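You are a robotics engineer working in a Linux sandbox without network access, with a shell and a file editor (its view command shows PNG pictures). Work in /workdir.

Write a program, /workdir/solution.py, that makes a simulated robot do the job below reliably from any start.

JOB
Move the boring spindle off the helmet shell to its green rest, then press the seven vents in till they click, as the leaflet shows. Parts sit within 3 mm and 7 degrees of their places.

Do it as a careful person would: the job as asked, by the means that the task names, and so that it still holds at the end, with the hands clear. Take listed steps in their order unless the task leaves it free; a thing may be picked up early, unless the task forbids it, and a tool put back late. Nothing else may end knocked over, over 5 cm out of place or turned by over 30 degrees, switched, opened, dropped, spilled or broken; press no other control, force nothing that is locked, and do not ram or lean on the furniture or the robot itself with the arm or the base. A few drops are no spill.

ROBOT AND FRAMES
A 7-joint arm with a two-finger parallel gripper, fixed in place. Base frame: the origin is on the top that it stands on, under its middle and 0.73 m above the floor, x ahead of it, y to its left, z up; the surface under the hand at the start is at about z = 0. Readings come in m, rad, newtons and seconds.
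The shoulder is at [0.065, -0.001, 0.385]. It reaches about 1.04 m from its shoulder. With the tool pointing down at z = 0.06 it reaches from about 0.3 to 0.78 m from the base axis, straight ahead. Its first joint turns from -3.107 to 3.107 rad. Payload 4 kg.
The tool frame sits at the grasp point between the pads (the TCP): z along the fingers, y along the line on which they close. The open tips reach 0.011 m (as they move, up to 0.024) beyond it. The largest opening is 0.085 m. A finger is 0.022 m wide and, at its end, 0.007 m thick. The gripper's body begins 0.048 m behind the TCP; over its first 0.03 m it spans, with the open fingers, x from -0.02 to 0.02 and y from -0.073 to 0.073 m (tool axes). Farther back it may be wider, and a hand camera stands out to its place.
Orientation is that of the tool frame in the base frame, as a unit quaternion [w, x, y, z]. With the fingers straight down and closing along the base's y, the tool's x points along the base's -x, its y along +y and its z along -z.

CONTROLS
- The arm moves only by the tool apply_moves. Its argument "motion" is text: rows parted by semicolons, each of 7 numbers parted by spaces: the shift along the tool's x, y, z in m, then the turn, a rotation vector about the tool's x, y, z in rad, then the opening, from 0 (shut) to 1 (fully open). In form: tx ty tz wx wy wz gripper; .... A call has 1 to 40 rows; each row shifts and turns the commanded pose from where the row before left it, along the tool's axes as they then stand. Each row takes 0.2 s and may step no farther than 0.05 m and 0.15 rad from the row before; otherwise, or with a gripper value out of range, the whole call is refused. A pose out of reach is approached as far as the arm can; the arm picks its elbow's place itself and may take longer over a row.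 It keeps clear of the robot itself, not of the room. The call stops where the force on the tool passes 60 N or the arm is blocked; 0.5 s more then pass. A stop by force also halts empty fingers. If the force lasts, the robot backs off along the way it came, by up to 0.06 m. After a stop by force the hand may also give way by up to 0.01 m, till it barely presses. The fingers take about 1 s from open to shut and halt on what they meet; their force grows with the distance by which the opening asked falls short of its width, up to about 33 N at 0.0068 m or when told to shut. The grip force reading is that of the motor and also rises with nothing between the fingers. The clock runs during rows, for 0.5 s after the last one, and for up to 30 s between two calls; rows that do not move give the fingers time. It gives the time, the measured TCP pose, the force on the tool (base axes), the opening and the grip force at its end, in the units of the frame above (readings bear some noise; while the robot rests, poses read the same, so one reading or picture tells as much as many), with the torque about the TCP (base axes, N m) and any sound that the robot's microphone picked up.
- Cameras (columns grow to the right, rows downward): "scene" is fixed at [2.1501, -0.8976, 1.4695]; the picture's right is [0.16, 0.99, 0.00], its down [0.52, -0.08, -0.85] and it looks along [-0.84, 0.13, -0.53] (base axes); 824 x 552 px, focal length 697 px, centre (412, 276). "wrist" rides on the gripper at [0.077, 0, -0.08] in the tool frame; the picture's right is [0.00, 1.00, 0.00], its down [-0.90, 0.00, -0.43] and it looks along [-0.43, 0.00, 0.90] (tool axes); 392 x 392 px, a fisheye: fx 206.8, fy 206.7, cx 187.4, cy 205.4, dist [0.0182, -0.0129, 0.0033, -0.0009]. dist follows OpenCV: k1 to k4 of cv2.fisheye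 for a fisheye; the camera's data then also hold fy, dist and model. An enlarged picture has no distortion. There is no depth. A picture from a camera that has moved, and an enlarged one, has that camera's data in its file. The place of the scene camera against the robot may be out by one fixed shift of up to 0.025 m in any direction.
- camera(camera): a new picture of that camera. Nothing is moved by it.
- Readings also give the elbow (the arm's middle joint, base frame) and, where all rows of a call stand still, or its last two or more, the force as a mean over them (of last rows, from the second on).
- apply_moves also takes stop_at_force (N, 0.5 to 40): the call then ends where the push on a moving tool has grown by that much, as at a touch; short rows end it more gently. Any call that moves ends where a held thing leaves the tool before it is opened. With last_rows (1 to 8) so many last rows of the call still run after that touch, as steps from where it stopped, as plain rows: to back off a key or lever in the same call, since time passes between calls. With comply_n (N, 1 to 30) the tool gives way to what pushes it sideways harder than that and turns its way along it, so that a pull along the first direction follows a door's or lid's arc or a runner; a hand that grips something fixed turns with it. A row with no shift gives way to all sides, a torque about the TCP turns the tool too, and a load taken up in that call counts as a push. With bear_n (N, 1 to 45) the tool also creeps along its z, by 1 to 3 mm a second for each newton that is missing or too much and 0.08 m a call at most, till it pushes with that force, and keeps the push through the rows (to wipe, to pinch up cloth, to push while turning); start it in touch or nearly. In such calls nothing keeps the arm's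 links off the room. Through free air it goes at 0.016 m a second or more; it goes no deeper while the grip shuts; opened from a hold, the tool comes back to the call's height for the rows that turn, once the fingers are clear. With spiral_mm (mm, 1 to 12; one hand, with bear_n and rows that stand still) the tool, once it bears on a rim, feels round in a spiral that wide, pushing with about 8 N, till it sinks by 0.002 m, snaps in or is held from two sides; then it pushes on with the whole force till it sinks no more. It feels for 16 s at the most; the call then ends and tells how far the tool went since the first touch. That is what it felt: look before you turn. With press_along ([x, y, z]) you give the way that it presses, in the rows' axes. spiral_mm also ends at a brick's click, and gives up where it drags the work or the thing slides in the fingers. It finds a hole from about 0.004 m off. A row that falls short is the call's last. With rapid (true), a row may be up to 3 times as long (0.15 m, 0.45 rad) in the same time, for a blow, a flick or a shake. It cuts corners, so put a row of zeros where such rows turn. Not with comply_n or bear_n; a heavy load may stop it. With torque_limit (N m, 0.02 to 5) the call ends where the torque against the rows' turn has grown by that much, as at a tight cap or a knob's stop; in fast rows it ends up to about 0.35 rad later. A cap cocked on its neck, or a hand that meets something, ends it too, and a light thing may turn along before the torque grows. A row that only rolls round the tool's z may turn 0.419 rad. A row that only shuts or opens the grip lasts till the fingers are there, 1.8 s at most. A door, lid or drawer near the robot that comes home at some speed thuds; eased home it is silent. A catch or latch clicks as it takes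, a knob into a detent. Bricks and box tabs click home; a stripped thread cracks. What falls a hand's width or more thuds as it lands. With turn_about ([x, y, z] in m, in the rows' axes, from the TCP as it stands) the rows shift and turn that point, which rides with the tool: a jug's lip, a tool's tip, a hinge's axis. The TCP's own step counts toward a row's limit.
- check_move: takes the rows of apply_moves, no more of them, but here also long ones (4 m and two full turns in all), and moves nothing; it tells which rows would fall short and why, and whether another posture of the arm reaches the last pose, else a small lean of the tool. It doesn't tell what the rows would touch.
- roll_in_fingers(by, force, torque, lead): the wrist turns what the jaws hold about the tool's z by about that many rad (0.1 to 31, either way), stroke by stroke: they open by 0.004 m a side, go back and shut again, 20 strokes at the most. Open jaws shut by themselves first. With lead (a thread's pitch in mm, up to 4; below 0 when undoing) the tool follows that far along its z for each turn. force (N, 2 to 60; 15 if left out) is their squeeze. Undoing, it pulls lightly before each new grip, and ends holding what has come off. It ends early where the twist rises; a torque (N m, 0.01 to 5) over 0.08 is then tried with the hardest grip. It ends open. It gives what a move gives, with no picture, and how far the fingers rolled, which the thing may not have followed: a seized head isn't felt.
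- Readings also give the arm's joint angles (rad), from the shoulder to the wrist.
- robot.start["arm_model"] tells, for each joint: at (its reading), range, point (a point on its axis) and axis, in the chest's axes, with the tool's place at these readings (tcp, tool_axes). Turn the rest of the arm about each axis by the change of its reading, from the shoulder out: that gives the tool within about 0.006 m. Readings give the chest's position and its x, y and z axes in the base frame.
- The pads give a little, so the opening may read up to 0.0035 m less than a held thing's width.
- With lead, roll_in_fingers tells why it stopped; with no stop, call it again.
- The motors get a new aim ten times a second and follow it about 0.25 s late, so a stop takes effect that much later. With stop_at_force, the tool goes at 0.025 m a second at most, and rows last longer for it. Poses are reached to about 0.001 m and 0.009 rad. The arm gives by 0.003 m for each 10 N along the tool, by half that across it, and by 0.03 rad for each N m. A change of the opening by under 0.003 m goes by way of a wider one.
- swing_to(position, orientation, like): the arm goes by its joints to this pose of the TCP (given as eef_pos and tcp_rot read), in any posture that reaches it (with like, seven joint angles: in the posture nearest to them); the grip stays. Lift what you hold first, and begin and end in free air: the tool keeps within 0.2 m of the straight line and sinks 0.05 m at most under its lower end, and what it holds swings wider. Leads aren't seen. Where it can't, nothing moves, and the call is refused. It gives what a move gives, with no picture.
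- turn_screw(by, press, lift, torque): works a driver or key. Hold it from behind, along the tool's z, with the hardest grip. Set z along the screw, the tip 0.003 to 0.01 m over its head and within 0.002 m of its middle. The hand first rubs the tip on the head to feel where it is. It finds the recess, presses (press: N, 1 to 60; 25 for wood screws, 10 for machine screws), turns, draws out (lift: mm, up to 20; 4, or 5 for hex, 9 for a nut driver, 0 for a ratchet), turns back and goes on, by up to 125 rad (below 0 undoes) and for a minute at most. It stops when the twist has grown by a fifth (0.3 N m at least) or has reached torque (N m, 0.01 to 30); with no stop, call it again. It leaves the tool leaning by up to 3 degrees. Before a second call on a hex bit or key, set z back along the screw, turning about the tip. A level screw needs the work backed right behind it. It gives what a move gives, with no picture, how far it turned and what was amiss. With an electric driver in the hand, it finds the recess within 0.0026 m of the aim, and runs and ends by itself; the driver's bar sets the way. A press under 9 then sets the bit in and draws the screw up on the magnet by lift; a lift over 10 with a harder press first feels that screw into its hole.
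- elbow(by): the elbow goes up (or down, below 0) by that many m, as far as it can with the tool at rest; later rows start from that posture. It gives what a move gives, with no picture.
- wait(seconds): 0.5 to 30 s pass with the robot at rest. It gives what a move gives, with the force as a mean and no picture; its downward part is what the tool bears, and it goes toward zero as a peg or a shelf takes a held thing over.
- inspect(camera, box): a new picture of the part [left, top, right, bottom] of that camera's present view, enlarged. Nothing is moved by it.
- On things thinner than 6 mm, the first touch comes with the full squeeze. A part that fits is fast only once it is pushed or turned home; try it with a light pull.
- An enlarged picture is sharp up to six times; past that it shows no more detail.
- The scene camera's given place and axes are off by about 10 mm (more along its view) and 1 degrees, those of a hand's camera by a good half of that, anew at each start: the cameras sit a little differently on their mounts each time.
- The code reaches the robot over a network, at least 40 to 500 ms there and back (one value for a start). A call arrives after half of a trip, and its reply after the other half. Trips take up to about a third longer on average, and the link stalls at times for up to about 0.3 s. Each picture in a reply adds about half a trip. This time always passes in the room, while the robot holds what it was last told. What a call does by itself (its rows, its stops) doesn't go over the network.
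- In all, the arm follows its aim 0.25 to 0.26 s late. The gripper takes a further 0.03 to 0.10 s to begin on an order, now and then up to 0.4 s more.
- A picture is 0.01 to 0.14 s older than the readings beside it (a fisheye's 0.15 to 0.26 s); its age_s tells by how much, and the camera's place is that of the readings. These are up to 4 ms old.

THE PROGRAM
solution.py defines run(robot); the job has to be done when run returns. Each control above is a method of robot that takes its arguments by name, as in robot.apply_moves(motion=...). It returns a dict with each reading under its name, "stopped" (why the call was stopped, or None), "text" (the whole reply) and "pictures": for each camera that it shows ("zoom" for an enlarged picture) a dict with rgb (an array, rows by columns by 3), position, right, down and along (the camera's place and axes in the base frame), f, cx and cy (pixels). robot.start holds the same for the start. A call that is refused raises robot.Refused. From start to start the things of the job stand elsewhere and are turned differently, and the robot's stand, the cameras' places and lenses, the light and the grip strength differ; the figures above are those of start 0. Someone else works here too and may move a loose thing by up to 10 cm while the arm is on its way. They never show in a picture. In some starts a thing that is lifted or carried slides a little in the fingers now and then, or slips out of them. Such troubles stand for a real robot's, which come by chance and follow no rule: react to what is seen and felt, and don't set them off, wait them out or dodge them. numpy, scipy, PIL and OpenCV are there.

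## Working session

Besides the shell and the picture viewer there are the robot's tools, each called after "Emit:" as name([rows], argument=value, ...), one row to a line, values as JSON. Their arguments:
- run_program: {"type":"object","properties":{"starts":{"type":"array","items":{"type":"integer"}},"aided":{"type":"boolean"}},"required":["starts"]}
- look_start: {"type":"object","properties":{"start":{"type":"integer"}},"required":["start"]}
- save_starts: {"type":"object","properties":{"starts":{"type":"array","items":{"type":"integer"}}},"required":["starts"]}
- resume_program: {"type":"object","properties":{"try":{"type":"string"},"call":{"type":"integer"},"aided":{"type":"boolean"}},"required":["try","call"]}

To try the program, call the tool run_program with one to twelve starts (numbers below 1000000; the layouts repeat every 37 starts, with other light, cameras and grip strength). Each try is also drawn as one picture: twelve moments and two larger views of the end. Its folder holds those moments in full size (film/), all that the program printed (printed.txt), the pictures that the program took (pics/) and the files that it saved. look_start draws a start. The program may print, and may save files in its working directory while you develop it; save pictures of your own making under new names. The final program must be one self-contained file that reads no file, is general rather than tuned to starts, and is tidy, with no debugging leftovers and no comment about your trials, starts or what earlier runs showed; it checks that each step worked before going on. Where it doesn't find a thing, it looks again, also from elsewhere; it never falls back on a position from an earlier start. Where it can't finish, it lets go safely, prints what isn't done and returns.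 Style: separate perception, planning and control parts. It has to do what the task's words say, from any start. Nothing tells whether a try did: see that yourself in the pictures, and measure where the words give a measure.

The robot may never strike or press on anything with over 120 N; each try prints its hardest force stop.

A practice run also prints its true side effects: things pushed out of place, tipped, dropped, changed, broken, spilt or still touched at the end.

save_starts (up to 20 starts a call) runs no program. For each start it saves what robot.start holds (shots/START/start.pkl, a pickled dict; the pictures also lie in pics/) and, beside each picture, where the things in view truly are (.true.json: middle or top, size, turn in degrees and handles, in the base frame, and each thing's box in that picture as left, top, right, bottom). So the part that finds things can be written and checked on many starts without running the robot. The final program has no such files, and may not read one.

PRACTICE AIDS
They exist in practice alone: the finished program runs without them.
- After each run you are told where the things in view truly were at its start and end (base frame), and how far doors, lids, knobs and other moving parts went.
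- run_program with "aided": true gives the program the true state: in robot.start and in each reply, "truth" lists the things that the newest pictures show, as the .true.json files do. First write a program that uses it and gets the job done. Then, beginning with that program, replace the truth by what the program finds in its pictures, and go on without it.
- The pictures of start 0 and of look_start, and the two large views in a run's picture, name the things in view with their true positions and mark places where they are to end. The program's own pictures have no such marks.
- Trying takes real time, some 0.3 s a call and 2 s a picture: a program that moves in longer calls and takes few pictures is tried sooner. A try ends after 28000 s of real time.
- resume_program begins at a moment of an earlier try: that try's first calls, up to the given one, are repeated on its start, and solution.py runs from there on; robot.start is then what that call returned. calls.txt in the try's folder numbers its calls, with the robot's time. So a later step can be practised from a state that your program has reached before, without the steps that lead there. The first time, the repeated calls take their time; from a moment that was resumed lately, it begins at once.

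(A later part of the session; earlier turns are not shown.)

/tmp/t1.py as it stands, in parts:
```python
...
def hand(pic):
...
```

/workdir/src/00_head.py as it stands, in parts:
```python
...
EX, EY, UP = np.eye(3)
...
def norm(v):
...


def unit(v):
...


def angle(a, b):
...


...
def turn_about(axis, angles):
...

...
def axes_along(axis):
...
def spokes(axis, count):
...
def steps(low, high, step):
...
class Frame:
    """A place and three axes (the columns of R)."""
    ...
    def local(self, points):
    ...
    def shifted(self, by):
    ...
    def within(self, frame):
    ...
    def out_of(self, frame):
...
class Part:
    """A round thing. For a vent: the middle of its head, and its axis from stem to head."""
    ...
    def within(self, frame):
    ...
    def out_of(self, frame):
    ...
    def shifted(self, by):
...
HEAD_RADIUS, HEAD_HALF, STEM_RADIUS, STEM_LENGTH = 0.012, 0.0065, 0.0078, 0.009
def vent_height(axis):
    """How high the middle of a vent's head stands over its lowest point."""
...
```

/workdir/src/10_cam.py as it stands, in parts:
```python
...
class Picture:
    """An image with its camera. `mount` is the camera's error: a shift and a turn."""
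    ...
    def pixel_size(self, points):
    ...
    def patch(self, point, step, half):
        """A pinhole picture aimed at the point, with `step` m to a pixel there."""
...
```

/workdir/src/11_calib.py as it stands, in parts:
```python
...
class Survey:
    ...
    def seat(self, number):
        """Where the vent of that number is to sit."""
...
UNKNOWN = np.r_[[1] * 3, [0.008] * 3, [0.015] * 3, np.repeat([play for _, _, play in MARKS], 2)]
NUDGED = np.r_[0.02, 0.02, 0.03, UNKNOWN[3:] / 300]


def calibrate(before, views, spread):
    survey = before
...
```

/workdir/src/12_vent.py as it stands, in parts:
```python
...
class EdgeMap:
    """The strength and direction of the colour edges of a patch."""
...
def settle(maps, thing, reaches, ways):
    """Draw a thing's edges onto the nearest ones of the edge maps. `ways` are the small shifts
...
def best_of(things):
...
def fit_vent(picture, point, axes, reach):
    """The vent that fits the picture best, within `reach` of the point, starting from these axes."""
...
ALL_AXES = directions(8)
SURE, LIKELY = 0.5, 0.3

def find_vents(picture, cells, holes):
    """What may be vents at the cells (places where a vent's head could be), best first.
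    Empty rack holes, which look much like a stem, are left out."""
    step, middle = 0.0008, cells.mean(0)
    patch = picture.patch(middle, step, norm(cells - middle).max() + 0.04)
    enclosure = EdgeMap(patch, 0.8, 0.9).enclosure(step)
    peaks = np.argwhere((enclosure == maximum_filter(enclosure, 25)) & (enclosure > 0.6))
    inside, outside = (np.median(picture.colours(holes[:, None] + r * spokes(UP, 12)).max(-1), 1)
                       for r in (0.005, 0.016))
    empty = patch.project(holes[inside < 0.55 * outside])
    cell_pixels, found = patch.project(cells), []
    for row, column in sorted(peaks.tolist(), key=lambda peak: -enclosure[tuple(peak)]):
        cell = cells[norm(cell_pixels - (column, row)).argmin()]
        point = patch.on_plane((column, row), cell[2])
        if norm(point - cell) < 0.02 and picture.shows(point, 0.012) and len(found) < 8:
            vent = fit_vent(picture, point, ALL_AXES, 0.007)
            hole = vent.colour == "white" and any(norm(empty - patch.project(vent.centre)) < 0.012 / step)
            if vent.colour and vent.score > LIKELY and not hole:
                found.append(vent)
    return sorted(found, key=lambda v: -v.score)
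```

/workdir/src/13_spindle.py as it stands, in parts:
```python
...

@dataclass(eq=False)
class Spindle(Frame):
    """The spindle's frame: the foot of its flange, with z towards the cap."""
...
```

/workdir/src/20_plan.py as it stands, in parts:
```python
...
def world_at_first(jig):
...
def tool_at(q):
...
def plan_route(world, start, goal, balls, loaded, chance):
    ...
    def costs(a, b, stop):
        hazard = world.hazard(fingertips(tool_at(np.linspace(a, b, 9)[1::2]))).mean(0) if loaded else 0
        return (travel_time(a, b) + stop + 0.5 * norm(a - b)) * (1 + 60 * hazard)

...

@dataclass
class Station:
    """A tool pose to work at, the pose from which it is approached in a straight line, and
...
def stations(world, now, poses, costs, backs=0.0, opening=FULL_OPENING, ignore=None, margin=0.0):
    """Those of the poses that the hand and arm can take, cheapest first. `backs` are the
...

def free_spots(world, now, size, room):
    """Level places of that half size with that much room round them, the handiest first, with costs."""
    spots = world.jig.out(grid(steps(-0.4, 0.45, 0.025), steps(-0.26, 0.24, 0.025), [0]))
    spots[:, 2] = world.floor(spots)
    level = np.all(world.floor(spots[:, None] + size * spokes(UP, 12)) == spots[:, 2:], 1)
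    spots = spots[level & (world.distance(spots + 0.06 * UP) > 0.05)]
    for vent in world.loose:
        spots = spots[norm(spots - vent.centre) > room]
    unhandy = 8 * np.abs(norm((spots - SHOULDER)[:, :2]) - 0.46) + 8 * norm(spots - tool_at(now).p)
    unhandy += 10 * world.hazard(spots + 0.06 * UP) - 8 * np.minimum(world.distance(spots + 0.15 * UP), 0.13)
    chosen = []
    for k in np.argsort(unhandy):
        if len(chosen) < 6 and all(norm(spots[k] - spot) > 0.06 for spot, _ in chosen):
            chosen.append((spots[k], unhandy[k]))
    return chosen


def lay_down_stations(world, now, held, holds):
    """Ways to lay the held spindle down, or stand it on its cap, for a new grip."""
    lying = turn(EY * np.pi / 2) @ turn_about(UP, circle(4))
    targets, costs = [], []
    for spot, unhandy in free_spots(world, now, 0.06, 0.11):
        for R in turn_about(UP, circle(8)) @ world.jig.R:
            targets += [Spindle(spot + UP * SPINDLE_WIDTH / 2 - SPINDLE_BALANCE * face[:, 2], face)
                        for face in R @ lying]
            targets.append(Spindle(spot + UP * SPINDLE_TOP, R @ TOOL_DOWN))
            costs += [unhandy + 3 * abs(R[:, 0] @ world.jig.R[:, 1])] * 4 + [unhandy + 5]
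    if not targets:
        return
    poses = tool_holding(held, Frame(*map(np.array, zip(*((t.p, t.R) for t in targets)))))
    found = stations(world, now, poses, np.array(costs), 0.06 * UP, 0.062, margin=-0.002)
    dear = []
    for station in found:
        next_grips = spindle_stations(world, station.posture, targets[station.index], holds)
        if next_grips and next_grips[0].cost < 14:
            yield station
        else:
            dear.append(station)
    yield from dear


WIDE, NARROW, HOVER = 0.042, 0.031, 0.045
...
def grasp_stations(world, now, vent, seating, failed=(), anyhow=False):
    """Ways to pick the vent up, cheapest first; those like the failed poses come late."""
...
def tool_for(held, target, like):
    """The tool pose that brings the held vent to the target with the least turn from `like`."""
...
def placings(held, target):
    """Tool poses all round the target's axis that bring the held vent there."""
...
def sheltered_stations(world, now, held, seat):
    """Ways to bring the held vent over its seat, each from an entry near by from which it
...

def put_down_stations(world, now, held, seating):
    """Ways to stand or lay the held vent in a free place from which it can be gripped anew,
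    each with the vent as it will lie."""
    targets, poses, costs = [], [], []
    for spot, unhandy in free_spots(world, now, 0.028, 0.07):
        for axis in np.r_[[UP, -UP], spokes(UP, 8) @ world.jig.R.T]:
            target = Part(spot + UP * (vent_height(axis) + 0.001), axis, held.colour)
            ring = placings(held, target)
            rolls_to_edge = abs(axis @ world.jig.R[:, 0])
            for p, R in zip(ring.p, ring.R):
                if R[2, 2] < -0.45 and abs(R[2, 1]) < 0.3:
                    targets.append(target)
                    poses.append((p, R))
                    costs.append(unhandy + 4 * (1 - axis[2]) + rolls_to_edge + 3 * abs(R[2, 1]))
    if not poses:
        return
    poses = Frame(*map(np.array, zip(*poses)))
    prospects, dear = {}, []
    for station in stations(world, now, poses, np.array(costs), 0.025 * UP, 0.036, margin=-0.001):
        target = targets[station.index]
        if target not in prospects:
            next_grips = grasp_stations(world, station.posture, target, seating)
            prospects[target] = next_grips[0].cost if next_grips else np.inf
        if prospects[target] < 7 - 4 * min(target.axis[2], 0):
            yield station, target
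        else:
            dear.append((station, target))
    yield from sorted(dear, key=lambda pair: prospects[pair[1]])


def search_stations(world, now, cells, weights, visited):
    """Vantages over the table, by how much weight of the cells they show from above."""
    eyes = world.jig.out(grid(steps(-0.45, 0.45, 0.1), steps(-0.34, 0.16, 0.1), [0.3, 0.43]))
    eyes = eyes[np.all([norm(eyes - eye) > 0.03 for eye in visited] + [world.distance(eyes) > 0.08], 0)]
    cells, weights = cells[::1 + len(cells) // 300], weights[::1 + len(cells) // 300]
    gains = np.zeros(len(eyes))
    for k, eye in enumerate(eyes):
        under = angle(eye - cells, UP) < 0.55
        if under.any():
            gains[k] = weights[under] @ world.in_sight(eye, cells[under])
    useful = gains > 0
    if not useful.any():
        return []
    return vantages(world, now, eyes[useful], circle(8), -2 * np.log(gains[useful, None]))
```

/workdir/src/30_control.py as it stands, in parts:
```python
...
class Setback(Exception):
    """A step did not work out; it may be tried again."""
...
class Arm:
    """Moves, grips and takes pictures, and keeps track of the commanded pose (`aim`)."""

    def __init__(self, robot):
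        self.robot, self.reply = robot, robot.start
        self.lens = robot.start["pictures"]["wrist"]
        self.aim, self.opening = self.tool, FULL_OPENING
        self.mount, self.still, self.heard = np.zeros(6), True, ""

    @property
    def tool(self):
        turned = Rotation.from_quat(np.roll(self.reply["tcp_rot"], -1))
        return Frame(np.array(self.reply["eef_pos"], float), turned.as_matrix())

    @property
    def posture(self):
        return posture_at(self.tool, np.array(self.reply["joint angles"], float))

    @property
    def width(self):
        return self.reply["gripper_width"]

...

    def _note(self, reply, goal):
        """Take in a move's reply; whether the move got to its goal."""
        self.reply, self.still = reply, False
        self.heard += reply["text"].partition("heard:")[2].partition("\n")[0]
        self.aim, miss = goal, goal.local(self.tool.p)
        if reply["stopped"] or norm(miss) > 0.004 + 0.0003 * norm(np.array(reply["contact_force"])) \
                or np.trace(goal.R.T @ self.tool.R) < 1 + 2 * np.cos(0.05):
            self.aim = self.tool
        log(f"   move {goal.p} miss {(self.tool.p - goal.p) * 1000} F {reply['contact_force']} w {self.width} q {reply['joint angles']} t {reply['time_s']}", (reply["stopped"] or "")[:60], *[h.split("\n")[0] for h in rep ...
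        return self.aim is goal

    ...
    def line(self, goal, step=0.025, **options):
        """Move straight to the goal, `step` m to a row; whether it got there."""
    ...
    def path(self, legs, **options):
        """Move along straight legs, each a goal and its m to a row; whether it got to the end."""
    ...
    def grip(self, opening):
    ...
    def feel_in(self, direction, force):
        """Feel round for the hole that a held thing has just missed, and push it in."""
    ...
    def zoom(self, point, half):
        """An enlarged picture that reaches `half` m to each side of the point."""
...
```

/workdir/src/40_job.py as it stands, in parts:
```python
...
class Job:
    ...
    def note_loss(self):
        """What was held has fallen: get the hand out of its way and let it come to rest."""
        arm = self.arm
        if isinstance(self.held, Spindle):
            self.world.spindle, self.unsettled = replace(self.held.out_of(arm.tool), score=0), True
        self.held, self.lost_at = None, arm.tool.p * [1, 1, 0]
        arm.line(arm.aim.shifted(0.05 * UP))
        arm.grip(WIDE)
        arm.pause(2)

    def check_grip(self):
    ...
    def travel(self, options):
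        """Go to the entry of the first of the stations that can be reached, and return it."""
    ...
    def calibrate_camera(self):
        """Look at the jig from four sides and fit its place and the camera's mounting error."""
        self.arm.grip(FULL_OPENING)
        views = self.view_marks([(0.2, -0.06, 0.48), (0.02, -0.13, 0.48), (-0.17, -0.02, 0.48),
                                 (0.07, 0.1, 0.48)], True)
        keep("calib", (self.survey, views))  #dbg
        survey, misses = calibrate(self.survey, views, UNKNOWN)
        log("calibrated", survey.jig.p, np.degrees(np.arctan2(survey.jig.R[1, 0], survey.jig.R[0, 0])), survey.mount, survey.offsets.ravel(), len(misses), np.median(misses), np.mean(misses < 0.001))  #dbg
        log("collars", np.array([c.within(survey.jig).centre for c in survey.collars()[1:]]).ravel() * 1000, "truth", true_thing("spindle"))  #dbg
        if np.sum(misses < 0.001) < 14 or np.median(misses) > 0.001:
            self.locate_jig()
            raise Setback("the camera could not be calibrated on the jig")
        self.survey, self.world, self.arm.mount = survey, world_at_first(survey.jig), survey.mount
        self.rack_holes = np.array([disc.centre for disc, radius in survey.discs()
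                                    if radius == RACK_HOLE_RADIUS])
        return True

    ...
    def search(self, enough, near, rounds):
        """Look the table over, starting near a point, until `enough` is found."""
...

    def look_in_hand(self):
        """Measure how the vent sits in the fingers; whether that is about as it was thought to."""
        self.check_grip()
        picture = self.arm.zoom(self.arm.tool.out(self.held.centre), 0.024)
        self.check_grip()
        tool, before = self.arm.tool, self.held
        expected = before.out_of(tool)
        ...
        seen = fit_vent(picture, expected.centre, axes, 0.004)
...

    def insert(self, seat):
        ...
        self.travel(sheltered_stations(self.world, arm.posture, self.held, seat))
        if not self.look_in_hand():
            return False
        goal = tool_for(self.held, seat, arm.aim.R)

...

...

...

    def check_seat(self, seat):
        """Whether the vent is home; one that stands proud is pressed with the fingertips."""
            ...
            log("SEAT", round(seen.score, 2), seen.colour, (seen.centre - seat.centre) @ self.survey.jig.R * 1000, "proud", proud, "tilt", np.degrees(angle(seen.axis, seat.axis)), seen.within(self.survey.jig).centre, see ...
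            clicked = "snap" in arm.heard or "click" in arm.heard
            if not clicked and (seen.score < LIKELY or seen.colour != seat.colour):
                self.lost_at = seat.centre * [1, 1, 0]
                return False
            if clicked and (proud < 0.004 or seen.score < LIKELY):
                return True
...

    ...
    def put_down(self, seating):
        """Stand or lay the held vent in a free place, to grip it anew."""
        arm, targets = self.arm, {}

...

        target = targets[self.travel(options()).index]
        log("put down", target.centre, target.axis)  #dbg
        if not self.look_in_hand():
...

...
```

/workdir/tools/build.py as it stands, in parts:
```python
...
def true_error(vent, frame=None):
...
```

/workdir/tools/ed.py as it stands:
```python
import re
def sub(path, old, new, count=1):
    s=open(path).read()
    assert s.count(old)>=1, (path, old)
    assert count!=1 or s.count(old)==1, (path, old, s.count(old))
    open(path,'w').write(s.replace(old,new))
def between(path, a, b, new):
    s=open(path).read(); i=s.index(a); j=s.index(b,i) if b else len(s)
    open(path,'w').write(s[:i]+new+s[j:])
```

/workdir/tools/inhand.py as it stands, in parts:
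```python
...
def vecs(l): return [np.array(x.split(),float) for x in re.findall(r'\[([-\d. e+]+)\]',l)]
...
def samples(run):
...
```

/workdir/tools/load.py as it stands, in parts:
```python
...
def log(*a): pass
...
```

```bash
cd /workdir && cat > /tmp/ih2.py <<'EOF'
exec(open('/workdir/tools/inhand.py').read().split("if __name__")[0])
for r in sorted(glob.glob('runs/01[78]_*')):
    L=open(r+'/log.txt').read().splitlines()
    E=np.array([vecs(l)[4] for l in L if l.startswith('in hand') and len(vecs(l))>4]); E=E[norm(E)<6]
    out=[]
    for k,l in enumerate(L):
        if l.startswith('pushed'):
            m=[x for x in L[:k] if x.startswith('   move')][-1]
            q=np.array(eval(re.search(r'q (\[.*?\])',m)[1])); R=tool_at(q).R
            F=np.array(eval(re.search(r'F (\[.*?\])',m)[1]))
            ih=[x for x in L[:k] if x.startswith('in hand')][-1]; ax=unit(vecs(ih)[1])
            f=F@R; f=f-ax*(f@ax); out.append(f)
    print(r,len(E),np.median(E,0),'lateral force tool frame',np.round(np.mean(out,0),1), 'spirals',sum('spiral' in l for l in L))
EOF
python /tmp/ih2.py; grep -n -A7 "^mouth" runs/018_start2/log.txt | cut -c1-230 | sed 's/q \[[^]]*\]//' | head -80
```

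```text
runs/017_start1 1 [] lateral force tool frame nan spirals 0
runs/017_start10 1 [] lateral force tool frame nan spirals 0
runs/017_start14 1 [] lateral force tool frame nan spirals 0
runs/017_start15 1 [] lateral force tool frame nan spirals 0
runs/017_start21 1 [] lateral force tool frame nan spirals 0
runs/017_start23 1 [] lateral force tool frame nan spirals 0
runs/017_start8 1 [] lateral force tool frame nan spirals 0
runs/017_start9 1 [] lateral force tool frame nan spirals 0
runs/018_start10 28 [-1.2  -0.4  -0.45] lateral force tool frame [-3.   0.2  0.7] spirals 0
runs/018_start2 21 [-0.6  0.  -0.7] lateral force tool frame [-1.4 -1.7 -0.1] spirals 0
runs/018_start27 34 [-0.7   0.    0.05] lateral force tool frame [-1.1  0.   0.3] spirals 0
runs/018_start28 18 [-0.8  0.  -0.7] lateral force tool frame [-0.7 -0.9 -0. ] spirals 0
runs/018_start3 25 [-0.5  0.1 -0.3] lateral force tool frame [-1.6  0.   0. ] spirals 0
runs/018_start5 19 [-1.2 -0.2  0.1] lateral force tool frame [-1.3  1.7  1. ] spirals 0
88:mouth [-0.2965 -0.8195  8.4092] [1.4, -1.5, 1.9]
89-   move [0.3566 0.3262 0.2062] miss [ 0.7195 -0.2965  5.2092] F [1.9, -1.1, 0.8] w 0.024  t 159.3 stopped in row 5: the force on the tool changed by as much a
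90-   move [0.3573 0.3259 0.1982] miss [0.4    0.     8.5092] F [0.1, -3.7, 15.6] w 0.024  t 163.0   snap
91-pushed 0.0005091962538868178  snap
92-   move [0.3577 0.3259 0.2067] miss [ 0.2 -0.1  0. ] F [1.8, -1.0, 1.3] w 0.024  t 164.0 
93-   move [0.3577 0.3259 0.2067] miss [-0.9  0.2  0. ] F [0.9, 0.3, 0.2] w 0.0365  t 165.3 
94-   move [0.3566 0.3262 0.2562] miss [ 0.0195 -0.2965  1.4092] F [0.3, -0.5, -0.8] w 0.0365  t 166.5 
95-   move [0.3566 0.3262 0.2562] miss [-0.1805  0.0035  1.3092] F [0.6, 0.0, -0.6] w 0.0424  t 167.8 
--
114:mouth [-0.2451  1.5687  9.059 ] [-0.9, -1.6, 6.1]
115-   move [0.2982 0.2875 0.1903] miss [-0.1362  0.185   3.4011] F [-2.3, -3.6, 9.4] w 0.0238  t 199.7   snap
116-   move [0.3023 0.2909 0.1807] miss [-2.7783 -1.9902  9.0331] F [-6.6, -9.5, 23.7] w 0.0238  t 202.7 
117-pushed -0.0014166562216278125  snap
118-   move [0.2995 0.2889 0.1897] miss [-0.2  0.1  0.1] F [1.9, -0.8, -1.0] w 0.0238  t 203.8 
119-   move [0.2995 0.2889 0.1897] miss [-1.1  0.8  1.4] F [-0.5, 0.3, 0.5] w 0.0365  t 205.1 
120-   move [0.2798 0.2721 0.2342] miss [-0.3255  2.1584  1.4297] F [0.4, -0.2, 0.3] w 0.0365  t 206.5 
121-   move [0.2798 0.2721 0.2342] miss [-0.1255  2.2584  1.3297] F [0.5, 0.4, 1.4] w 0.0415  t 207.8 
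--
153:mouth [ 0.2933 -0.2343  7.3386] [-2.6, -0.2, 1.8]
154-   move [0.3002 0.3658 0.1902] miss [-1.9523  0.857   3.4267] F [-0.9, -0.1, 0.1] w 0.0242  t 253.0 stopped in row 5: the force on the tool changed by as much a
155-   move [0.3026 0.363  0.1831] miss [-3.3221  2.8776  7.32  ] F [-7.4, -2.2, 13.7] w 0.0242  t 256.2   snap
156-pushed 0.0005307459641422992  snap
157-   move [0.2993 0.3659 0.1904] miss [0. 0. 0.] F [-0.2, -2.5, 1.0] w 0.0242  t 257.3 
158-   move [0.2993 0.3659 0.1904] miss [ 0.1  1.6 -0.1] F [-0.7, 0.1, 0.2] w 0.0368  t 258.6 
159-   move [0.2817 0.3812 0.234 ] miss [-1.011   1.6204  0.8552] F [0.1, 0.0, -0.1] w 0.0368  t 260.1 
160-   move [0.2817 0.3812 0.234 ] miss [-0.611   1.4204  0.6552] F [-0.1, 0.1, -0.5] w 0.0415  t 261.3 
--
239:mouth [-0.3045 -0.1724  7.6141] [-1.5, 0.1, 4.1]
240-   move [0.3596 0.2603 0.1854] miss [-0.6001 -2.3243  3.9994] F [0.8, 0.8, -0.6] w 0.0234  t 379.5 stopped in row 5: the force on the tool changed by as much a
241-   move [0.359  0.2651 0.179 ] miss [ 0.5071 -5.3929  7.0307] F [1.0, 0.0, 1.3] w 0.0234  t 382.9 stopped in row 13: the force on the tool changed by as much   snap
242-pushed 0.0008466765517649097  snap
243-   move [0.3595 0.2597 0.186 ] miss [0. 0. 0.] F [-0.1, 0.1, 1.1] w 0.0234  t 383.9 
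244-   move [0.3595 0.2597 0.186 ] miss [ 0.   0.  -0.1] F [0.4, 0.1, -1.0] w 0.0369  t 385.2 
245-   move [0.3596 0.2322 0.2267] miss [-0.4281  0.4911 -1.1469] F [0.7, -0.5, -0.7] w 0.0369  t 386.5 
246-   move [0.3596 0.2322 0.2267] miss [-0.3281  0.5911 -1.1469] F [0.0, -0.2, 0.7] w 0.0414  t 387.7 
--
311:mouth [-0.6068 -0.4355  8.3862] [1.8, 2.4, 0.1]
312-   move [0.3633 0.393  0.188 ] miss [0.702  3.288  4.3287] F [-0.2, 1.1, 0.5] w 0.0238  t 478.2 stopped in row 5: the force on the tool changed by as much a
313-   move [0.364  0.3891 0.181 ] miss [-0.2072  4.733   7.6016] F [0.9, 8.2, 12.1] w 0.0238  t 481.9   snap
314-pushed 0.0009540257727036675  snap
315-   move [0.3638 0.3938 0.1886] miss [0. 0. 0.] F [2.3, 6.5, 12.4] w 0.0238  t 483.0 
316-   move [0.3638 0.3938 0.1886] miss [-0.1  0.  -0.1] F [-0.3, -0.6, 0.7] w 0.0357  t 484.6 
317-   move [0.3633 0.42   0.2301] miss [-0.2712 -5.3647 -7.8849] F [-0.3, 0.0, -0.8] w 0.0357  t 485.9 
318-   move [0.363  0.4146 0.2222] miss [0.1 0.9 0.2] F [0.2, 0.3, 0.4] w 0.0417  t 487.2 
--
342:mouth [0.2006 0.5978 9.1953] [0.0, -1.0, 5.9]
343-   move [0.4232 0.2865 0.1857] miss [ 2.3378 -1.4963  6.0297] F [0.4, -4.6, 11.8] w 0.0238  t 523.1 
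344-   move [0.4327 0.2781 0.2072] miss [ 0.347  -0.6009 -0.2212] F [-0.5, -0.4, 0.4] w 0.0238  t 524.2 
345-SETBACK the vent did not enter its hole
346-  route 1 [[0.06, -0.04, 0.19], [0.18, -0.13, 0.36]]
347-   like [0.378  0.5365 0.     1.2166 0.     1.3885 1.9782] off 0.04
348-   move [0.5472 0.1934 0.38  ] miss [ 0.223  -0.8473 -0.5   ] F [-0.2, 0.3, -0.8] w 0.0238  t 526.8 
349-  route 2 [[0.18, -0.13, 0.36], [0.2, -0.03, 0.26], [0.05, -0.02, 0.38]]
--
362:mouth [ 0.1189 -0.1151  8.0502] [-0.1, -2.8, 2.4]
363-   move [0.4203 0.2874 0.1942] miss [ 2.1119 -2.0768  3.8812] F [-0.4, -0.5, -0.2] w 0.0238  t 552.9 stopped in row 5: the force on the tool changed by as much a
364-   move [0.4175 0.2896 0.187 ] miss [ 4.1808 -2.6084  7.7727] F [2.7, -8.4, 13.8] w 0.0238  t 556.4 
365-pushed 0.0011639242646302812 
366-   move [0.4217 0.287  0.1948] miss [-0.1  0.   0. ] F [3.7, -7.6, 14.2] w 0.0238  t 557.4 
367-   move [0.4217 0.287  0.1948] miss [-0.1  0.   0.1] F [-0.3, -0.6, -0.2] w 0.0354  t 559.1 
368-   move [0.4393 0.2706 0.2373] miss [-2.687   1.8943 -6.3206] F [-0.7, 0.3, 0.0] w 0.0354  t 560.4 
369-   move [0.4366 0.2725 0.231 ] miss [ 0.2  0.1 -0.4] F [0.1, -0.5, 0.1] w 0.0419  t 561.6 
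--
403:mouth [-0.3782 -0.4293  8.01  ] [1.6, 1.3, -0.8]
404-   move [0.4241 0.3697 0.1929] miss [2.2334 1.4471 4.1779] F [3.8, 3.6, 6.3] w 0.0241  t 614.6 
405-   move [0.4189 0.366  0.1816] miss [ 5.2207  3.3713 10.8705] F [8.2, 5.0, 17.2] w 0.0241  t 618.1   snap
406-pushed -0.00042567914426654705  snap
407-   move [0.4241 0.3694 0.1925] miss [ 0.   0.  -0.1] F [8.8, 4.3, 15.8] w 0.0241  t 619.1 
408-   move [0.4241 0.3694 0.1925] miss [ 0.  -0.1 -0.2] F [-1.3, -0.1, -0.9] w 0.0367  t 620.8 
409-   move [0.4441 0.3837 0.2365] miss [ -4.1027  -2.8517 -10.8408] F [-0.2, 0.1, 0.7] w 0.0367  t 622.3 
410-   move [0.44   0.3808 0.2257] miss [-0.2 -0.2  0.7] F [0.1, -1.1, 0.0] w 0.0416  t 623.5 
numpy/_core/fromnumeric.py:3860: RuntimeWarning: Mean of empty slice.
  return _methods._mean(a, axis=axis, dtype=dtype,
numpy/_core/_methods.py:144: RuntimeWarning: invalid value encountered in scalar divide
  ret = ret.dtype.type(ret / rcount)
```

```bash
cd /workdir && ls runs/018_start2/pics | head -20; for f in $(ls runs/018_start2/pics/*zoom.json | head -4); do cat $f | tr -d ' \n'; echo; done; cat runs/018_start2/pics/000_wrist.json | tr -d ' \n'; grep calibrated runs/018_*/log.txt | cut -c1-160
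```

```text
000_scene.json
000_scene.png
000_wrist.json
000_wrist.png
003_wrist.json
003_wrist.png
007_zoom.json
007_zoom.png
008_zoom.json
008_zoom.png
009_zoom.json
009_zoom.png
013_zoom.json
013_zoom.png
014_zoom.json
014_zoom.png
018_zoom.json
018_zoom.png
019_zoom.json
019_zoom.png
{"position":[0.5529,0.2644,0.48],"right":[-1.0,0.0007,-0.0029],"down":[-0.0007,0.903,0.4298],"along":[0.0029,0.4298,-0.903],"f":418.7,"cx":-113.2,"cy":352.2,"age_s":0.178}
{"position":[0.5529,0.2643,0.4799],"right":[-1.0,0.0007,-0.0028],"down":[-0.0006,0.903,0.4297],"along":[0.0028,0.4297,-0.903],"f":540.7,"cx":-390.2,"cy":458.2,"age_s":0.155}
{"position":[0.5529,0.2643,0.4799],"right":[-1.0,0.0007,-0.0029],"down":[-0.0006,0.903,0.4297],"along":[0.0028,0.4297,-0.903],"f":332.9,"cx":275.0,"cy":343.4,"age_s":0.172}
{"position":[0.3733,0.1938,0.48],"right":[0.0036,-1.0,-0.0042],"down":[-0.9049,-0.005,0.4257],"along":[-0.4257,0.0023,-0.9049],"f":398.7,"cx":400.8,"cy":427.3,"age_s":0.159}
{"position":[0.3759,-0.0772,0.5485],"right":[-0.002,1.0,0.0008],"down":[0.9018,0.0014,0.4322],"along":[0.4322,0.0016,-0.9018],"f":206.8,"cx":187.4,"cy":205.4,"fy":206.7,"dist":[0.0182,-0.0129,0.0033,-0.0009],"model":"fisheye","age_s":0.157}runs/018_start10/log.txt:calibrated [ 0.4878 -0.0251  0.    ] -44.96089684473165 [-0.003   0.0026 -0.0022 -0.0028 -0.0067  0.0106] [-0.     -0.0002  0.0003 -0.0
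runs/018_start2/log.txt:calibrated [0.3627 0.3278 0.    ] 0.05714894205015331 [-0.0042  0.0013  0.0081 -0.002  -0.0078 -0.0027] [ 0.0002  0.0003 -0.0005  0.0003
runs/018_start27/log.txt:calibrated [0.4527 0.0102 0.    ] -44.89668816767401 [-0.0014  0.0019 -0.0143 -0.0068  0.0013  0.0001] [-0.0002  0.     -0.0001 -0.0001
runs/018_start28/log.txt:calibrated [0.2621 0.327  0.    ] -0.06654146728806251 [-0.0015 -0.0028 -0.0072  0.0019  0.0063 -0.0132] [-0.      0.0001 -0.0001 -0.  
runs/018_start3/log.txt:calibrated [0.2634 0.3269 0.    ] -0.07066221146085196 [ 0.0022  0.0054 -0.0063  0.0085 -0.0018 -0.0072] [-0.     -0.     -0.0001 -0.   
runs/018_start5/log.txt:calibrated [0.4529 0.0109 0.    ] -44.9621217230784 [-0.0031  0.0033 -0.0039 -0.0025  0.0017  0.0053] [ 0.0001 -0.0001  0.0001  0.0001  
```

```bash
cd /workdir && cp -r src src_bak_018 && python - <<'EOF'
exec(open('tools/ed.py').read())
sub('src/11_calib.py','''NUDGED = np.r_[0.02, 0.02, 0.03, UNKNOWN[3:] / 300]
''','''NUDGED = np.r_[0.02, 0.02, 0.03, UNKNOWN[3:] / 300]
# The collars stand proud, which biases the fitted mount; this offsets that for things near the hand.
CLOSE_UP = np.array([0, -0.0012, 0, -0.003, 0, 0])
''')
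sub('src/12_vent.py','''def find_vents(picture, cells, holes):''','''def vent_in_hand(picture, tool, held):
    """How the vent sits in the fingers (tool frame), having slid or swung from `held`."""
    expected = held.out_of(tool)
    ways = np.zeros((4, 6))
    ways[:3, :3], ways[3, 3:] = 0.001 * tool.R.T, 0.1 * tool.R[:, 1]
    near = settle([EdgeMap(picture.patch(expected.centre, 0.00015, 0.025), 1.0, 0.6)], expected,
                  [10, 8, 7, 5, 4, 3, 3, 3], ways)
    swung = turn_about(tool.R[:, 1], steps(-0.3, 0.3, 0.15)) @ expected.axis
    seen = best_of([near, fit_vent(picture, expected.centre, swung, 0.004)])
    if seen.score < SURE:
        seen = best_of([seen, fit_vent(picture, expected.centre, ALL_AXES @ tool.R.T, 0.012)])
    return replace(seen.within(tool), colour=held.colour)


def find_vents(picture, cells, holes):''')
EOF
cat > /tmp/ih.py <<'EOF'
exec(open('/workdir/tools/inhand.py').read().split("if __name__")[0])
S=sum((samples(r) for p in sys.argv[1:] for r in sorted(glob.glob(f'runs/{p}_*'))),[])
rows=[];t=time.time()
for s in S:
    p=s['pic']; mount=np.r_[p.given.local(p.camera.p),Rotation.from_matrix(p.given.R.T@p.camera.R).as_rotvec()]
    pic=Picture(p.data,mount+CLOSE_UP)
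    c=vent_in_hand(pic,s['tool'],s['exp'].shifted([0.0006,0,0.0002]))
    if s['err'] is not None and norm(s['err'])<15:
        true=s['seen'].centre-0.0045*s['seen'].axis-s['err']/1000
        e2=(c.centre-0.0045*c.axis-true)*1000
        rows.append(np.r_[s['err'],e2])
        if c.score<0.6 or norm(e2)>2: print(s['f'][5:16],s['f'][-13:-10],s['score'],round(c.score,2),s['err'],np.round(e2,1),s['exp'].axis, p.pixel_size(s['tool'].p))
rows=np.array(rows); print(len(rows),(time.time()-t)/len(S)); print(np.median(rows,0)); print(rows.std(0)); print(1.48*np.median(np.abs(rows-np.median(rows,0)),0))
EOF
python /tmp/ih.py 018
```

```text
018_start10 131 0.82 0.82 [-2. -0.  1.] [-1.6 -0.1  1.7] [-0.4932  0.     -0.8699] 0.0001165881214844044
018_start10 244 0.74 0.73 [-1.2 -0.9  0.3] [-0.6 -1.6  1.3] [-0.0054 -0.      1.    ] 0.00011347084047736714
018_start10 306 0.34 0.67 [ 0.5 -1.6 -3.5] [-0.9 -1.1  1.7] [-0.6552  0.0299 -0.7549] 0.00011646480472082753
018_start10 313 0.34 0.33 [ 1.3 -0.2 -5.2] [ 1.8 -0.3 -4.7] [-0.7015 -0.0985 -0.7058] 0.00011915872559817429
018_start10 376 0.58 0.57 [-0.5 -1.3 -1. ] [ 0.4 -1.3 -0.6] [ 0.1971  0.9758 -0.0945] 0.00011097903259909504
018_start10 381 0.81 0.81 [-2.3 -0.7  1.2] [-1.5 -0.8  1.1] [-0.0469  0.998   0.0427] 0.00010940426135043736
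018_start10 484 0.8 0.8 [-1.9 -1.1  1.1] [-1.1 -1.1  1.7] [-0.565  -0.     -0.8251] 0.00011693336268786595
018_start2/ 097 0.56 0.57 [-0.6  0.3 -0.6] [0.2 0.7 0.2] [ 0.0998 -0.0136 -0.9949] 0.00011662948560622838
018_start2/ 297 0.59 0.59 [-0.8 -0.3 -0.8] [-0.3 -0.4 -0.4] [ 0.0182  0.0035 -0.9998] 0.00011682379141635299
018_start2/ 325 0.58 0.58 [-0.6 -0.1 -1.1] [-0.1 -0.  -0.7] [-0.0738 -0.0056 -0.9973] 0.00011897131405658419
018_start27 271 0.77 0.77 [-1.2 -0.1  1.2] [-0.  -0.4  2.1] [-0.6372  0.     -0.7707] 0.00011418201964401941
018_start27 277 0.82 0.81 [-1.4  0.5  1.8] [0.  0.6 2. ] [-0.6395  0.0078 -0.7688] 0.00011166204052710385
018_start27 391 0.8 0.8 [-1.5 -0.5  1.7] [-0.9 -0.3  2.3] [-0.9412  0.0138 -0.3375] 0.00011372169099396768
018_start27 508 0.84 0.86 [-1.2 -0.4  1.7] [-1.  -0.1  3.3] [-0. -1.  0.] 0.0001182263088504586
018_start3/ 430 0.7 0.7 [ 0.1  0.8 -1.6] [ 0.9  1.1 -1.8] [ 0.5774 -0.0066 -0.8164] 0.00011061245621096621
145 0.27747821150154905
[-0.8    -0.1    -0.3     0.0016 -0.1332  0.1901]
[0.6181 0.4748 0.8907 0.6293 0.5614 0.893 ]
[0.592  0.444  0.74   0.5815 0.4994 0.7413]
```

```bash
cd /workdir && python - <<'EOF'
exec(open('tools/ed.py').read())
P='src/20_plan.py'; J='src/40_job.py'; C='src/30_control.py'
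sub(P,'(1 + 60 * hazard)','(1 + 30 * hazard)')
sub(P,'''@dataclass
class Station:''','''@dataclass(eq=False)
class Station:''')
sub(P,'def free_spots(world, now, size, room):','def free_spots(world, now, size, room, count):')
sub(P,'if len(chosen) < 6 and all(norm(spots[k] - spot) > 0.06 for spot, _ in chosen):','if len(chosen) < count and all(norm(spots[k] - spot) > 0.05 + 0.005 * len(chosen) for spot, _ in chosen):')
sub(P,'free_spots(world, now, 0.06, 0.11)','free_spots(world, now, 0.06, 0.11, 6)')
between(P,'def put_down_stations(','def search_stations(','''def put_down_stations(world, now, held, seating):
    """Stations that stand or lay the held vent in a free place from which it can be gripped
    anew, cheapest first, each with the vent as it will lie."""
    found, good = [], 0
    for spot, unhandy in free_spots(world, now, 0.028, 0.07, 14):
        for axis in np.r_[[UP, -UP], spokes(UP, 8) @ world.jig.R.T]:
            target = Part(spot + UP * (vent_height(axis) + 0.001), axis, held.colour)
            ring = placings(held, target)
            usable = (ring.R[:, 2, 2] < -0.45) & (np.abs(ring.R[:, 2, 1]) < 0.3)
            ring, rolls_to_edge = Frame(ring.p[usable], ring.R[usable]), abs(axis @ world.jig.R[:, 0])
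            ways = stations(world, now, ring, unhandy + rolls_to_edge + 3 * np.abs(ring.R[:, 2, 1]),
                            0.025 * UP, 0.036, margin=-0.001)[:2]
            next_grips = ways and grasp_stations(world, ways[0].posture, target, seating)
            prospect = next_grips[0].cost if next_grips else 99
            good += prospect < 7 - 4 * min(axis[2], 0)
            found += [(way.cost + 2 * prospect, way, target) for way in ways]
        if good >= 2:
            break
    return {way: target for _, way, target in sorted(found, key=lambda entry: entry[0])}


''')
sub(C,'0.004 + 0.0003 * norm(np.array(reply["contact_force"])) \\\n                or np.trace(goal.R.T @ self.tool.R) < 1 + 2 * np.cos(0.05):','0.004 + 0.0007 * force \\\n                or np.trace(goal.R.T @ self.tool.R) < 1 + 2 * np.cos(0.05 + 0.002 * force):')
sub(C,'self.aim, miss = goal, goal.local(self.tool.p)','self.aim, miss, force = goal, goal.local(self.tool.p), np.linalg.norm(reply["contact_force"])')
sub(C,'''    def _note(self, reply, goal):''','''    @property
    def clicked(self):
        return "snap" in self.heard or "click" in self.heard

    def _note(self, reply, goal):''')
sub(J,'self.survey, self.world, self.arm.mount = survey, world_at_first(survey.jig), survey.mount','self.survey, self.world = survey, world_at_first(survey.jig)\n        self.arm.mount = survey.mount + CLOSE_UP')
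between(J,'    def look_in_hand(self):','    def check_seat(','''    def look_in_hand(self, play=0.003):
        """Measure how the vent sits in the fingers; whether that is about as it was thought to."""
        arm, before = self.arm, self.held
        self.check_grip()
        picture = arm.zoom(arm.tool.out(before.centre), 0.024)
        self.check_grip()
        seen = vent_in_hand(picture, arm.tool, before)
        log("in hand", round(seen.score, 2), seen.centre, seen.axis, "expected", self.held.centre, self.held.axis, true_error(seen.out_of(arm.tool), arm.tool))  #dbg
        if seen.score > (LIKELY + SURE) / 2:
            self.held = seen
        return norm(before.centre - self.held.centre) < play and angle(before.axis, self.held.axis) < 0.15

    def insert(self, seat):
        """Bring the held vent to its hole, push it home and let go; whether it is in."""
        arm = self.arm
        self.travel(sheltered_stations(self.world, arm.posture, self.held, seat))
        if not self.look_in_hand():
            return False
        goal = tool_for(self.held, seat, arm.aim.R)

        def over(gap):
            return goal.shifted(gap * seat.axis)

        def short(pose):
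            return (pose.p - goal.p) @ seat.axis

        def push(depth, force):
            arm.line(arm.aim.shifted(-(short(arm.aim) + depth) * seat.axis), 0.001, stop_at_force=force)
            log("pushed", short(arm.tool), arm.heard)  #dbg

        def stuck():
            return arm.holding and not arm.clicked

        arm.heard = ""
        arm.path([(over(HOVER), 0.035), (over(STEM_LENGTH + 0.005), 0.016),
                  (over(STEM_LENGTH - 0.002), 0.0025)])
        log("mouth", (arm.tool.p - goal.p) @ axes_along(seat.axis) * 1000, arm.reply["contact_force"])  #dbg
        if stuck():
            arm.line(goal, 0.0015, stop_at_force=7)
        if stuck() and short(arm.tool) > STEM_LENGTH - 0.0015:
            arm.feel_in(-seat.axis, 12)
        if arm.holding:
            push(0.008, 18)
        if stuck() and short(arm.tool) < STEM_LENGTH / 2:
            push(0.016, 12)
        if stuck() and short(arm.tool) > STEM_LENGTH / 2:
            arm.line(over(0.03), 0.005)
            if arm.holding:
                self.unsettled = True
                raise Setback("the vent did not enter its hole")
        if arm.holding:
            arm.line(arm.tool)
            arm.grip(0.036)
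        self.held = None
        arm.line(over(0.05))
        arm.grip(WIDE)
        return self.check_seat(seat)

''')
sub(J,'''            clicked = "snap" in arm.heard or "click" in arm.heard
            if not clicked and''','''            if not arm.clicked and''')
sub(J,'if clicked and (proud','if arm.clicked and (proud')
between(J,'        arm, targets = self.arm, {}','        log("put down"','''        arm = self.arm
        options = put_down_stations(self.world, arm.posture, self.held, seating)
        target = options[self.travel(options)]
''')
sub(J,'''        if not self.look_in_hand():
            return
        goal = tool_for(self.held, target''','''        if not self.look_in_hand(0.008):
            return
        goal = tool_for(self.held, target''')
EOF
cat tools/tplan.py; cat tools/ttight.py
```

```text
exec(open('/workdir/tools/load.py').read())
def truth_vents(s):
    J,V=truth(s); out=[]
    for x in V:
        t=np.radians(x['tilt']); a=np.radians(x['yaw'])
        ax=np.array([np.sin(t)*np.cos(a),np.sin(t)*np.sin(a),np.cos(t)])
        out.append(Part(np.array(x['centre'])+ax*0.0045,ax,x['name'].split()[0]))
    return J,out
def start_q(s):
    d=pickle.load(open(f'shots/{s}/start.pkl','rb')); qm=np.array(d['joint angles'])
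    T=Frame(np.array(d['eef_pos']),Rotation.from_quat(np.roll(d['tcp_rot'],-1)).as_matrix())
    return posture_at(T,qm)
rng=np.random.default_rng(0)
VB=np.r_[hand_balls(0.024),[(0,0,PAD_TIP,0.018)]]
if __name__=='__main__':
  allr=[]
  for s in map(int,sys.argv[1:]) if len(sys.argv)>1 else range(37):
    J,V=truth_vents(s); w=World(J); w.spindle=Spindle(J.out(REST_TOP),J.R); w.loose=list(V)
    q=start_q(s)
    t0=time.time(); o=f'{s:2d}'; tt=0; tr=0; tp=[]
    def go(st,loaded):
        global q,tt,tr
        t1=time.time()
        r=plan_route(w,q,st.posture,VB if loaded else hand_balls(WIDE),loaded,rng); q=st.posture
        if not r: return 'NOROUTE'
        t=sum((travel_time(a,b)+.7) for a,b in zip(r,r[1:])); tt+=t
        if not loaded: return f'{len(r)-1}'
        tp.append(time.time()-t1)
        ways=[fingertips(tool_at(np.linspace(a,b,12))) for a,b in zip(r,r[1:])]
        risk=sum((travel_time(a,b)+.7)*w.hazard(x).mean() for a,b,x in zip(r,r[1:],ways)); tr+=risk
        allr.append((s,J.local(np.concatenate(ways))))
        return f'{len(r)-1}({t:.0f}s {risk:.2f})'
    for c in COLLARS:
        vs=[v for v in w.loose if v.colour==c.colour]
        if not vs: o+=' | -'; continue
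        v=vs[0]; o+=f' | {v.colour[0]}{np.degrees(angle(v.axis,UP)):.0f}'
        seat=c.shifted(c.axis*HEAD_HALF).out_of(J); sc=seating_costs(w,seat)
        for _ in range(4):
            st=grasp_stations(w,q,v,sc,(),True)
            if not st: o+=' NOGRASP'; w.loose.remove(v); break
            st=st[0]; held=v.within(st.pose); o+=f' c{st.cost:.1f}{"n" if st.opening<WIDE else ""} r'+go(st,False); w.loose.remove(v)
            q=posture_at(st.pose.shifted(0.011*UP).backed(0.018),q)
            if insertable(held):
                t1=time.time(); ss=sheltered_stations(w,q,held,seat); ts=time.time()-t1
                o+=(','+go(ss[0],True) if ss else ' NOSEAT'); w.seated.append(seat); break
            p=next(put_down_stations(w,q,held,sc),None)
            if p is None: o+=' NOPUT'; break
            o+=','+go(p[0],True)+' put'; v=p[1]; w.loose.append(v)
    print(o,f' [{time.time()-t0:.0f}s, travel {tt:.0f} risk {tr:.2f} plan {np.mean(tp):.2f} {np.max(tp):.2f} shelter {ts:.2f}]',flush=True)
  pickle.dump(allr,open('/tmp/routes.pkl','wb'))
exec(open('/workdir/tools/tplan.py').read().split("if __name__")[0])
r=np.random.default_rng(int(sys.argv[1]))
places=[(0.251,0.0),(0.251,-0.08),(0.161,0.031),(0.136,-0.04),(0.187,0.119),(-0.185,0.0),(-0.185,0.08),(-0.245,0.164),(0.0,-0.142),(0.0,0.14),(0.165,0.075),(-0.15,0.09),(-0.12,0.14),(0.22,0.06),(0.125,0.105),(-0.264,0.0),(0.328,0.0),(0.05,-0.178),(-0.3,0.15),(0.0,0.34),(0.1,-0.11)]
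for pl in places:
    o=f'{str(pl):18}'
    for k in range(6):
        s=r.integers(37); J,V=truth_vents(s); w=World(J); w.spindle=Spindle(J.out(REST_TOP),J.R)
        t=np.radians(r.choice([0,64,90,90,180])); a=r.uniform(0,7); ax=np.array([np.sin(t)*np.cos(a),np.sin(t)*np.sin(a),np.cos(t)])
        p=J.out([*pl,0]); p[2]=w.floor(p)+vent_height(ax); v=Part(p,ax,'red'); w.loose=[v]
        t0=time.time(); st=grasp_stations(w,start_q(s),v,np.zeros(13),(),True)
        o+=f' | s{s:2} t{np.degrees(t):3.0f} '+(f'c{st[0].cost:4.1f} n{len(st):2}' if st else 'NONE     ')+f' {time.time()-t0:2.0f}s'
    print(o,flush=True)
```

```bash
cd /workdir && sed -i 's/p=next(put_down_stations(w,q,held,sc),None)/t1=time.time(); p=next(iter(put_down_stations(w,q,held,sc).items()),None); o+=f" P{time.time()-t1:.1f}s"/' tools/tplan.py && timeout 550 python tools/tplan.py 0 1 2 3 4 5 6 7 8 9 10 11 12 2>&1 | cut -c1-420
```

```text
 0 | w0 c2.1 r1,2(4s 0.12) | y0 c1.3 r2,2(3s 0.08) | y0 c1.0 r3,4(8s 0.42) | b0 c1.4 r2,3(7s 0.35) | b0 c2.4 r3,2(4s 0.16) | r0 c3.2 r4,7(18s 0.64) | r12 c2.5 r2,3(7s 0.31)  [14s, travel 95 risk 2.08 plan 0.45 0.99 shelter 0.14]
 1 | w0 c1.8 r2,3(6s 0.26) | y0 c1.7 r3,3(7s 0.13) | y90 c4.5 r2 P3.8s,3(9s 0.14) put c1.3 r2,3(7s 0.38) | b0 c1.1 r3,4(9s 0.32) | b0 c1.5 r2,2(6s 0.16) | r0 c1.2 r3,2(5s 0.21) | r0 c1.3 r2,3(6s 0.25)  [18s, travel 97 risk 1.84 plan 0.42 0.86 shelter 0.19]
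 2 | w0 c1.8 r1,3(7s 0.29) | y0 c1.1 r1,1(2s 0.07) | y0 c1.1 r3,3(6s 0.29) | b0 c1.1 r3,3(7s 0.20) | b90 c9.7n r3 P3.5s,2(4s 0.04) put c4.8 r3 P4.4s,5(13s 0.16) put c0.9 r2,1(4s 0.10) | r0 c2.3 r4,4(9s 0.29) | r0 c1.5 r2,2(5s 0.23)  [25s, travel 108 risk 1.69 plan 0.40 0.58 shelter 0.14]
 3 | w0 c1.0 r1,2(4s 0.15) | y0 c1.3 r2,2(4s 0.12) | y0 c1.4 r3,4(8s 0.23) | b180 c11.0 r2 P6.4s,6(9s 0.11) put c4.5 r3 P5.4s,4(9s 0.10) put c1.5 r3,3(6s 0.32) | b0 c1.6 r2,4(7s 0.20) | r90 c8.7 r3 P6.0s,3(5s 0.06) put c4.4 r3 P4.8s,3(9s 0.10) put c1.3 r4,3(5s 0.27) | r180 c11.2 r2 P5.9s,4(13s 0.16) put c4.5 r2 P5.7s,2(7s 0.10) put c1.5 r4,3(7s 0.37)  [58s, travel 175 risk 2.30 plan 0.41 0.70 shelter 0.13]
 4 | w0 c2.5 r2,4(8s 0.31) | y0 c1.4 r2,1(3s 0.10) | y180 c11.0 r4 P4.8s,5(8s 0.12) put c4.5 r5 P5.5s,2(7s 0.08) put c1.4 r2,5(9s 0.49) | b0 c1.0 r3,3(6s 0.25) | b0 c1.3 r3,4(9s 0.35) | r10 c2.1 r2,3(6s 0.22) | r0 c1.5 r3,2(4s 0.23)  [28s, travel 113 risk 2.15 plan 0.43 0.65 shelter 0.14]
 5 | w12 c2.7 r3,3(7s 0.19) | y90 c8.1 r2 P12.3s,2(4s 0.03) put c4.6 r3 P3.0s,4(14s 0.20) put c1.5 r2,3(8s 0.22) | y0 c1.3 r3,4(10s 0.57) | b0 c1.1 r3,3(6s 0.22) | b0 c1.5 r2,2(7s 0.22) | r0 c1.8 r3,3(7s 0.45) | r0 c1.5 r2,3(10s 0.58)  [36s, travel 125 risk 2.67 plan 0.62 0.98 shelter 0.23]
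 6 | w0 c1.6 r2,2(3s 0.13) | y0 c1.4 r2,1(4s 0.13) | y0 c1.8 r1,2(4s 0.15) | b180 c11.3 r3 P5.5s,5(8s 0.09) put c4.4 r4 P2.2s,2(7s 0.10) put c1.3 r2,4(9s 0.40) | b0 c1.3 r4,3(8s 0.30) | r90 c9.5 r2 P5.7s,3(6s 0.05) put c4.6 r3 P4.2s,3(12s 0.22) put c1.2 r2,3(6s 0.23) | r0 c1.4 r2,3(5s 0.23)  [38s, travel 137 risk 2.03 plan 0.35 0.54 shelter 0.14]
 7 | w0 c1.7 r1,5(9s 0.32) | y0 c1.4 r1,1(2s 0.08) | y0 c1.0 r2,4(7s 0.34) | b0 c1.1 r3,2(5s 0.23) | b0 c1.6 r2,2(4s 0.15) | r0 c1.1 r2,2(4s 0.17) | r90 c5.4 r3 P4.6s,4(10s 0.16) put c1.4 r2,3(7s 0.34)  [20s, travel 90 risk 1.78 plan 0.44 0.79 shelter 0.13]
 8 | w0 c1.2 r1,2(4s 0.14) | y0 c1.3 r1,1(3s 0.11) | y0 c1.0 r3,4(7s 0.46) | b0 c1.1 r4,3(10s 0.31) | b0 c1.2 r2,3(5s 0.18) | r0 c1.6 r2,3(7s 0.24) | r0 c1.2 r3,3(7s 0.57)  [14s, travel 79 risk 2.01 plan 0.42 0.57 shelter 0.14]
 9 | w0 c1.2 r1,2(4s 0.12) | y0 c1.7 r3,3(4s 0.10) | y0 c1.1 r2,3(6s 0.33) | b0 c1.2 r2,3(5s 0.23) | - | r0 c1.3 r2,4(8s 0.24) | r0 c1.2 r5,4(7s 0.56)  [15s, travel 66 risk 1.57 plan 0.56 0.91 shelter 0.35]
10 | w0 c1.8 r1,2(6s 0.33) | y0 c1.2 r3,2(3s 0.07) | y0 c1.0 r2,4(8s 0.35) | b12 c2.5 r4,3(7s 0.39) | b180 c12.8 r2 P12.2s,2(3s 0.02) put c11.0 r4 P7.2s,3(13s 0.14) put c8.2 r2 P15.2s,4(8s 0.41) put c4.5 r4 P3.1s,3(9s 0.10) put | r0 c1.8 r5,4(7s 0.29) | r0 c1.2 r2,4(6s 0.62)  [56s, travel 130 risk 2.73 plan 0.47 1.15 shelter 0.13]
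11 | w0 c1.8 r1,2(6s 0.23) | y0 c1.4 r1,1(4s 0.12) | y0 c1.1 r3,4(8s 0.42) | b12 c2.2 r3,2(5s 0.31) | b0 c1.4 r3,2(6s 0.20) | r0 c1.2 r4,4(8s 0.50) | r0 c1.4 r3,4(8s 0.29)  [15s, travel 85 risk 2.08 plan 0.50 0.74 shelter 0.18]
12 | w0 c1.9 r1,7(12s 0.27) | y0 c2.1 r3,2(3s 0.11) | y180 c11.0 r2 P3.5s,5(10s 0.16) put c5.5 r3 P2.2s,2(8s 0.09) put c1.0 r1,3(6s 0.40) | b0 c1.0 r3,5(8s 0.28) | - | r90 c5.0 r2 P4.4s,3(10s 0.17) put c1.3 r2,3(5s 0.28) | r0 c2.2 r3,3(7s 0.27)  [28s, travel 116 risk 2.04 plan 0.44 0.79 shelter 0.38]
```

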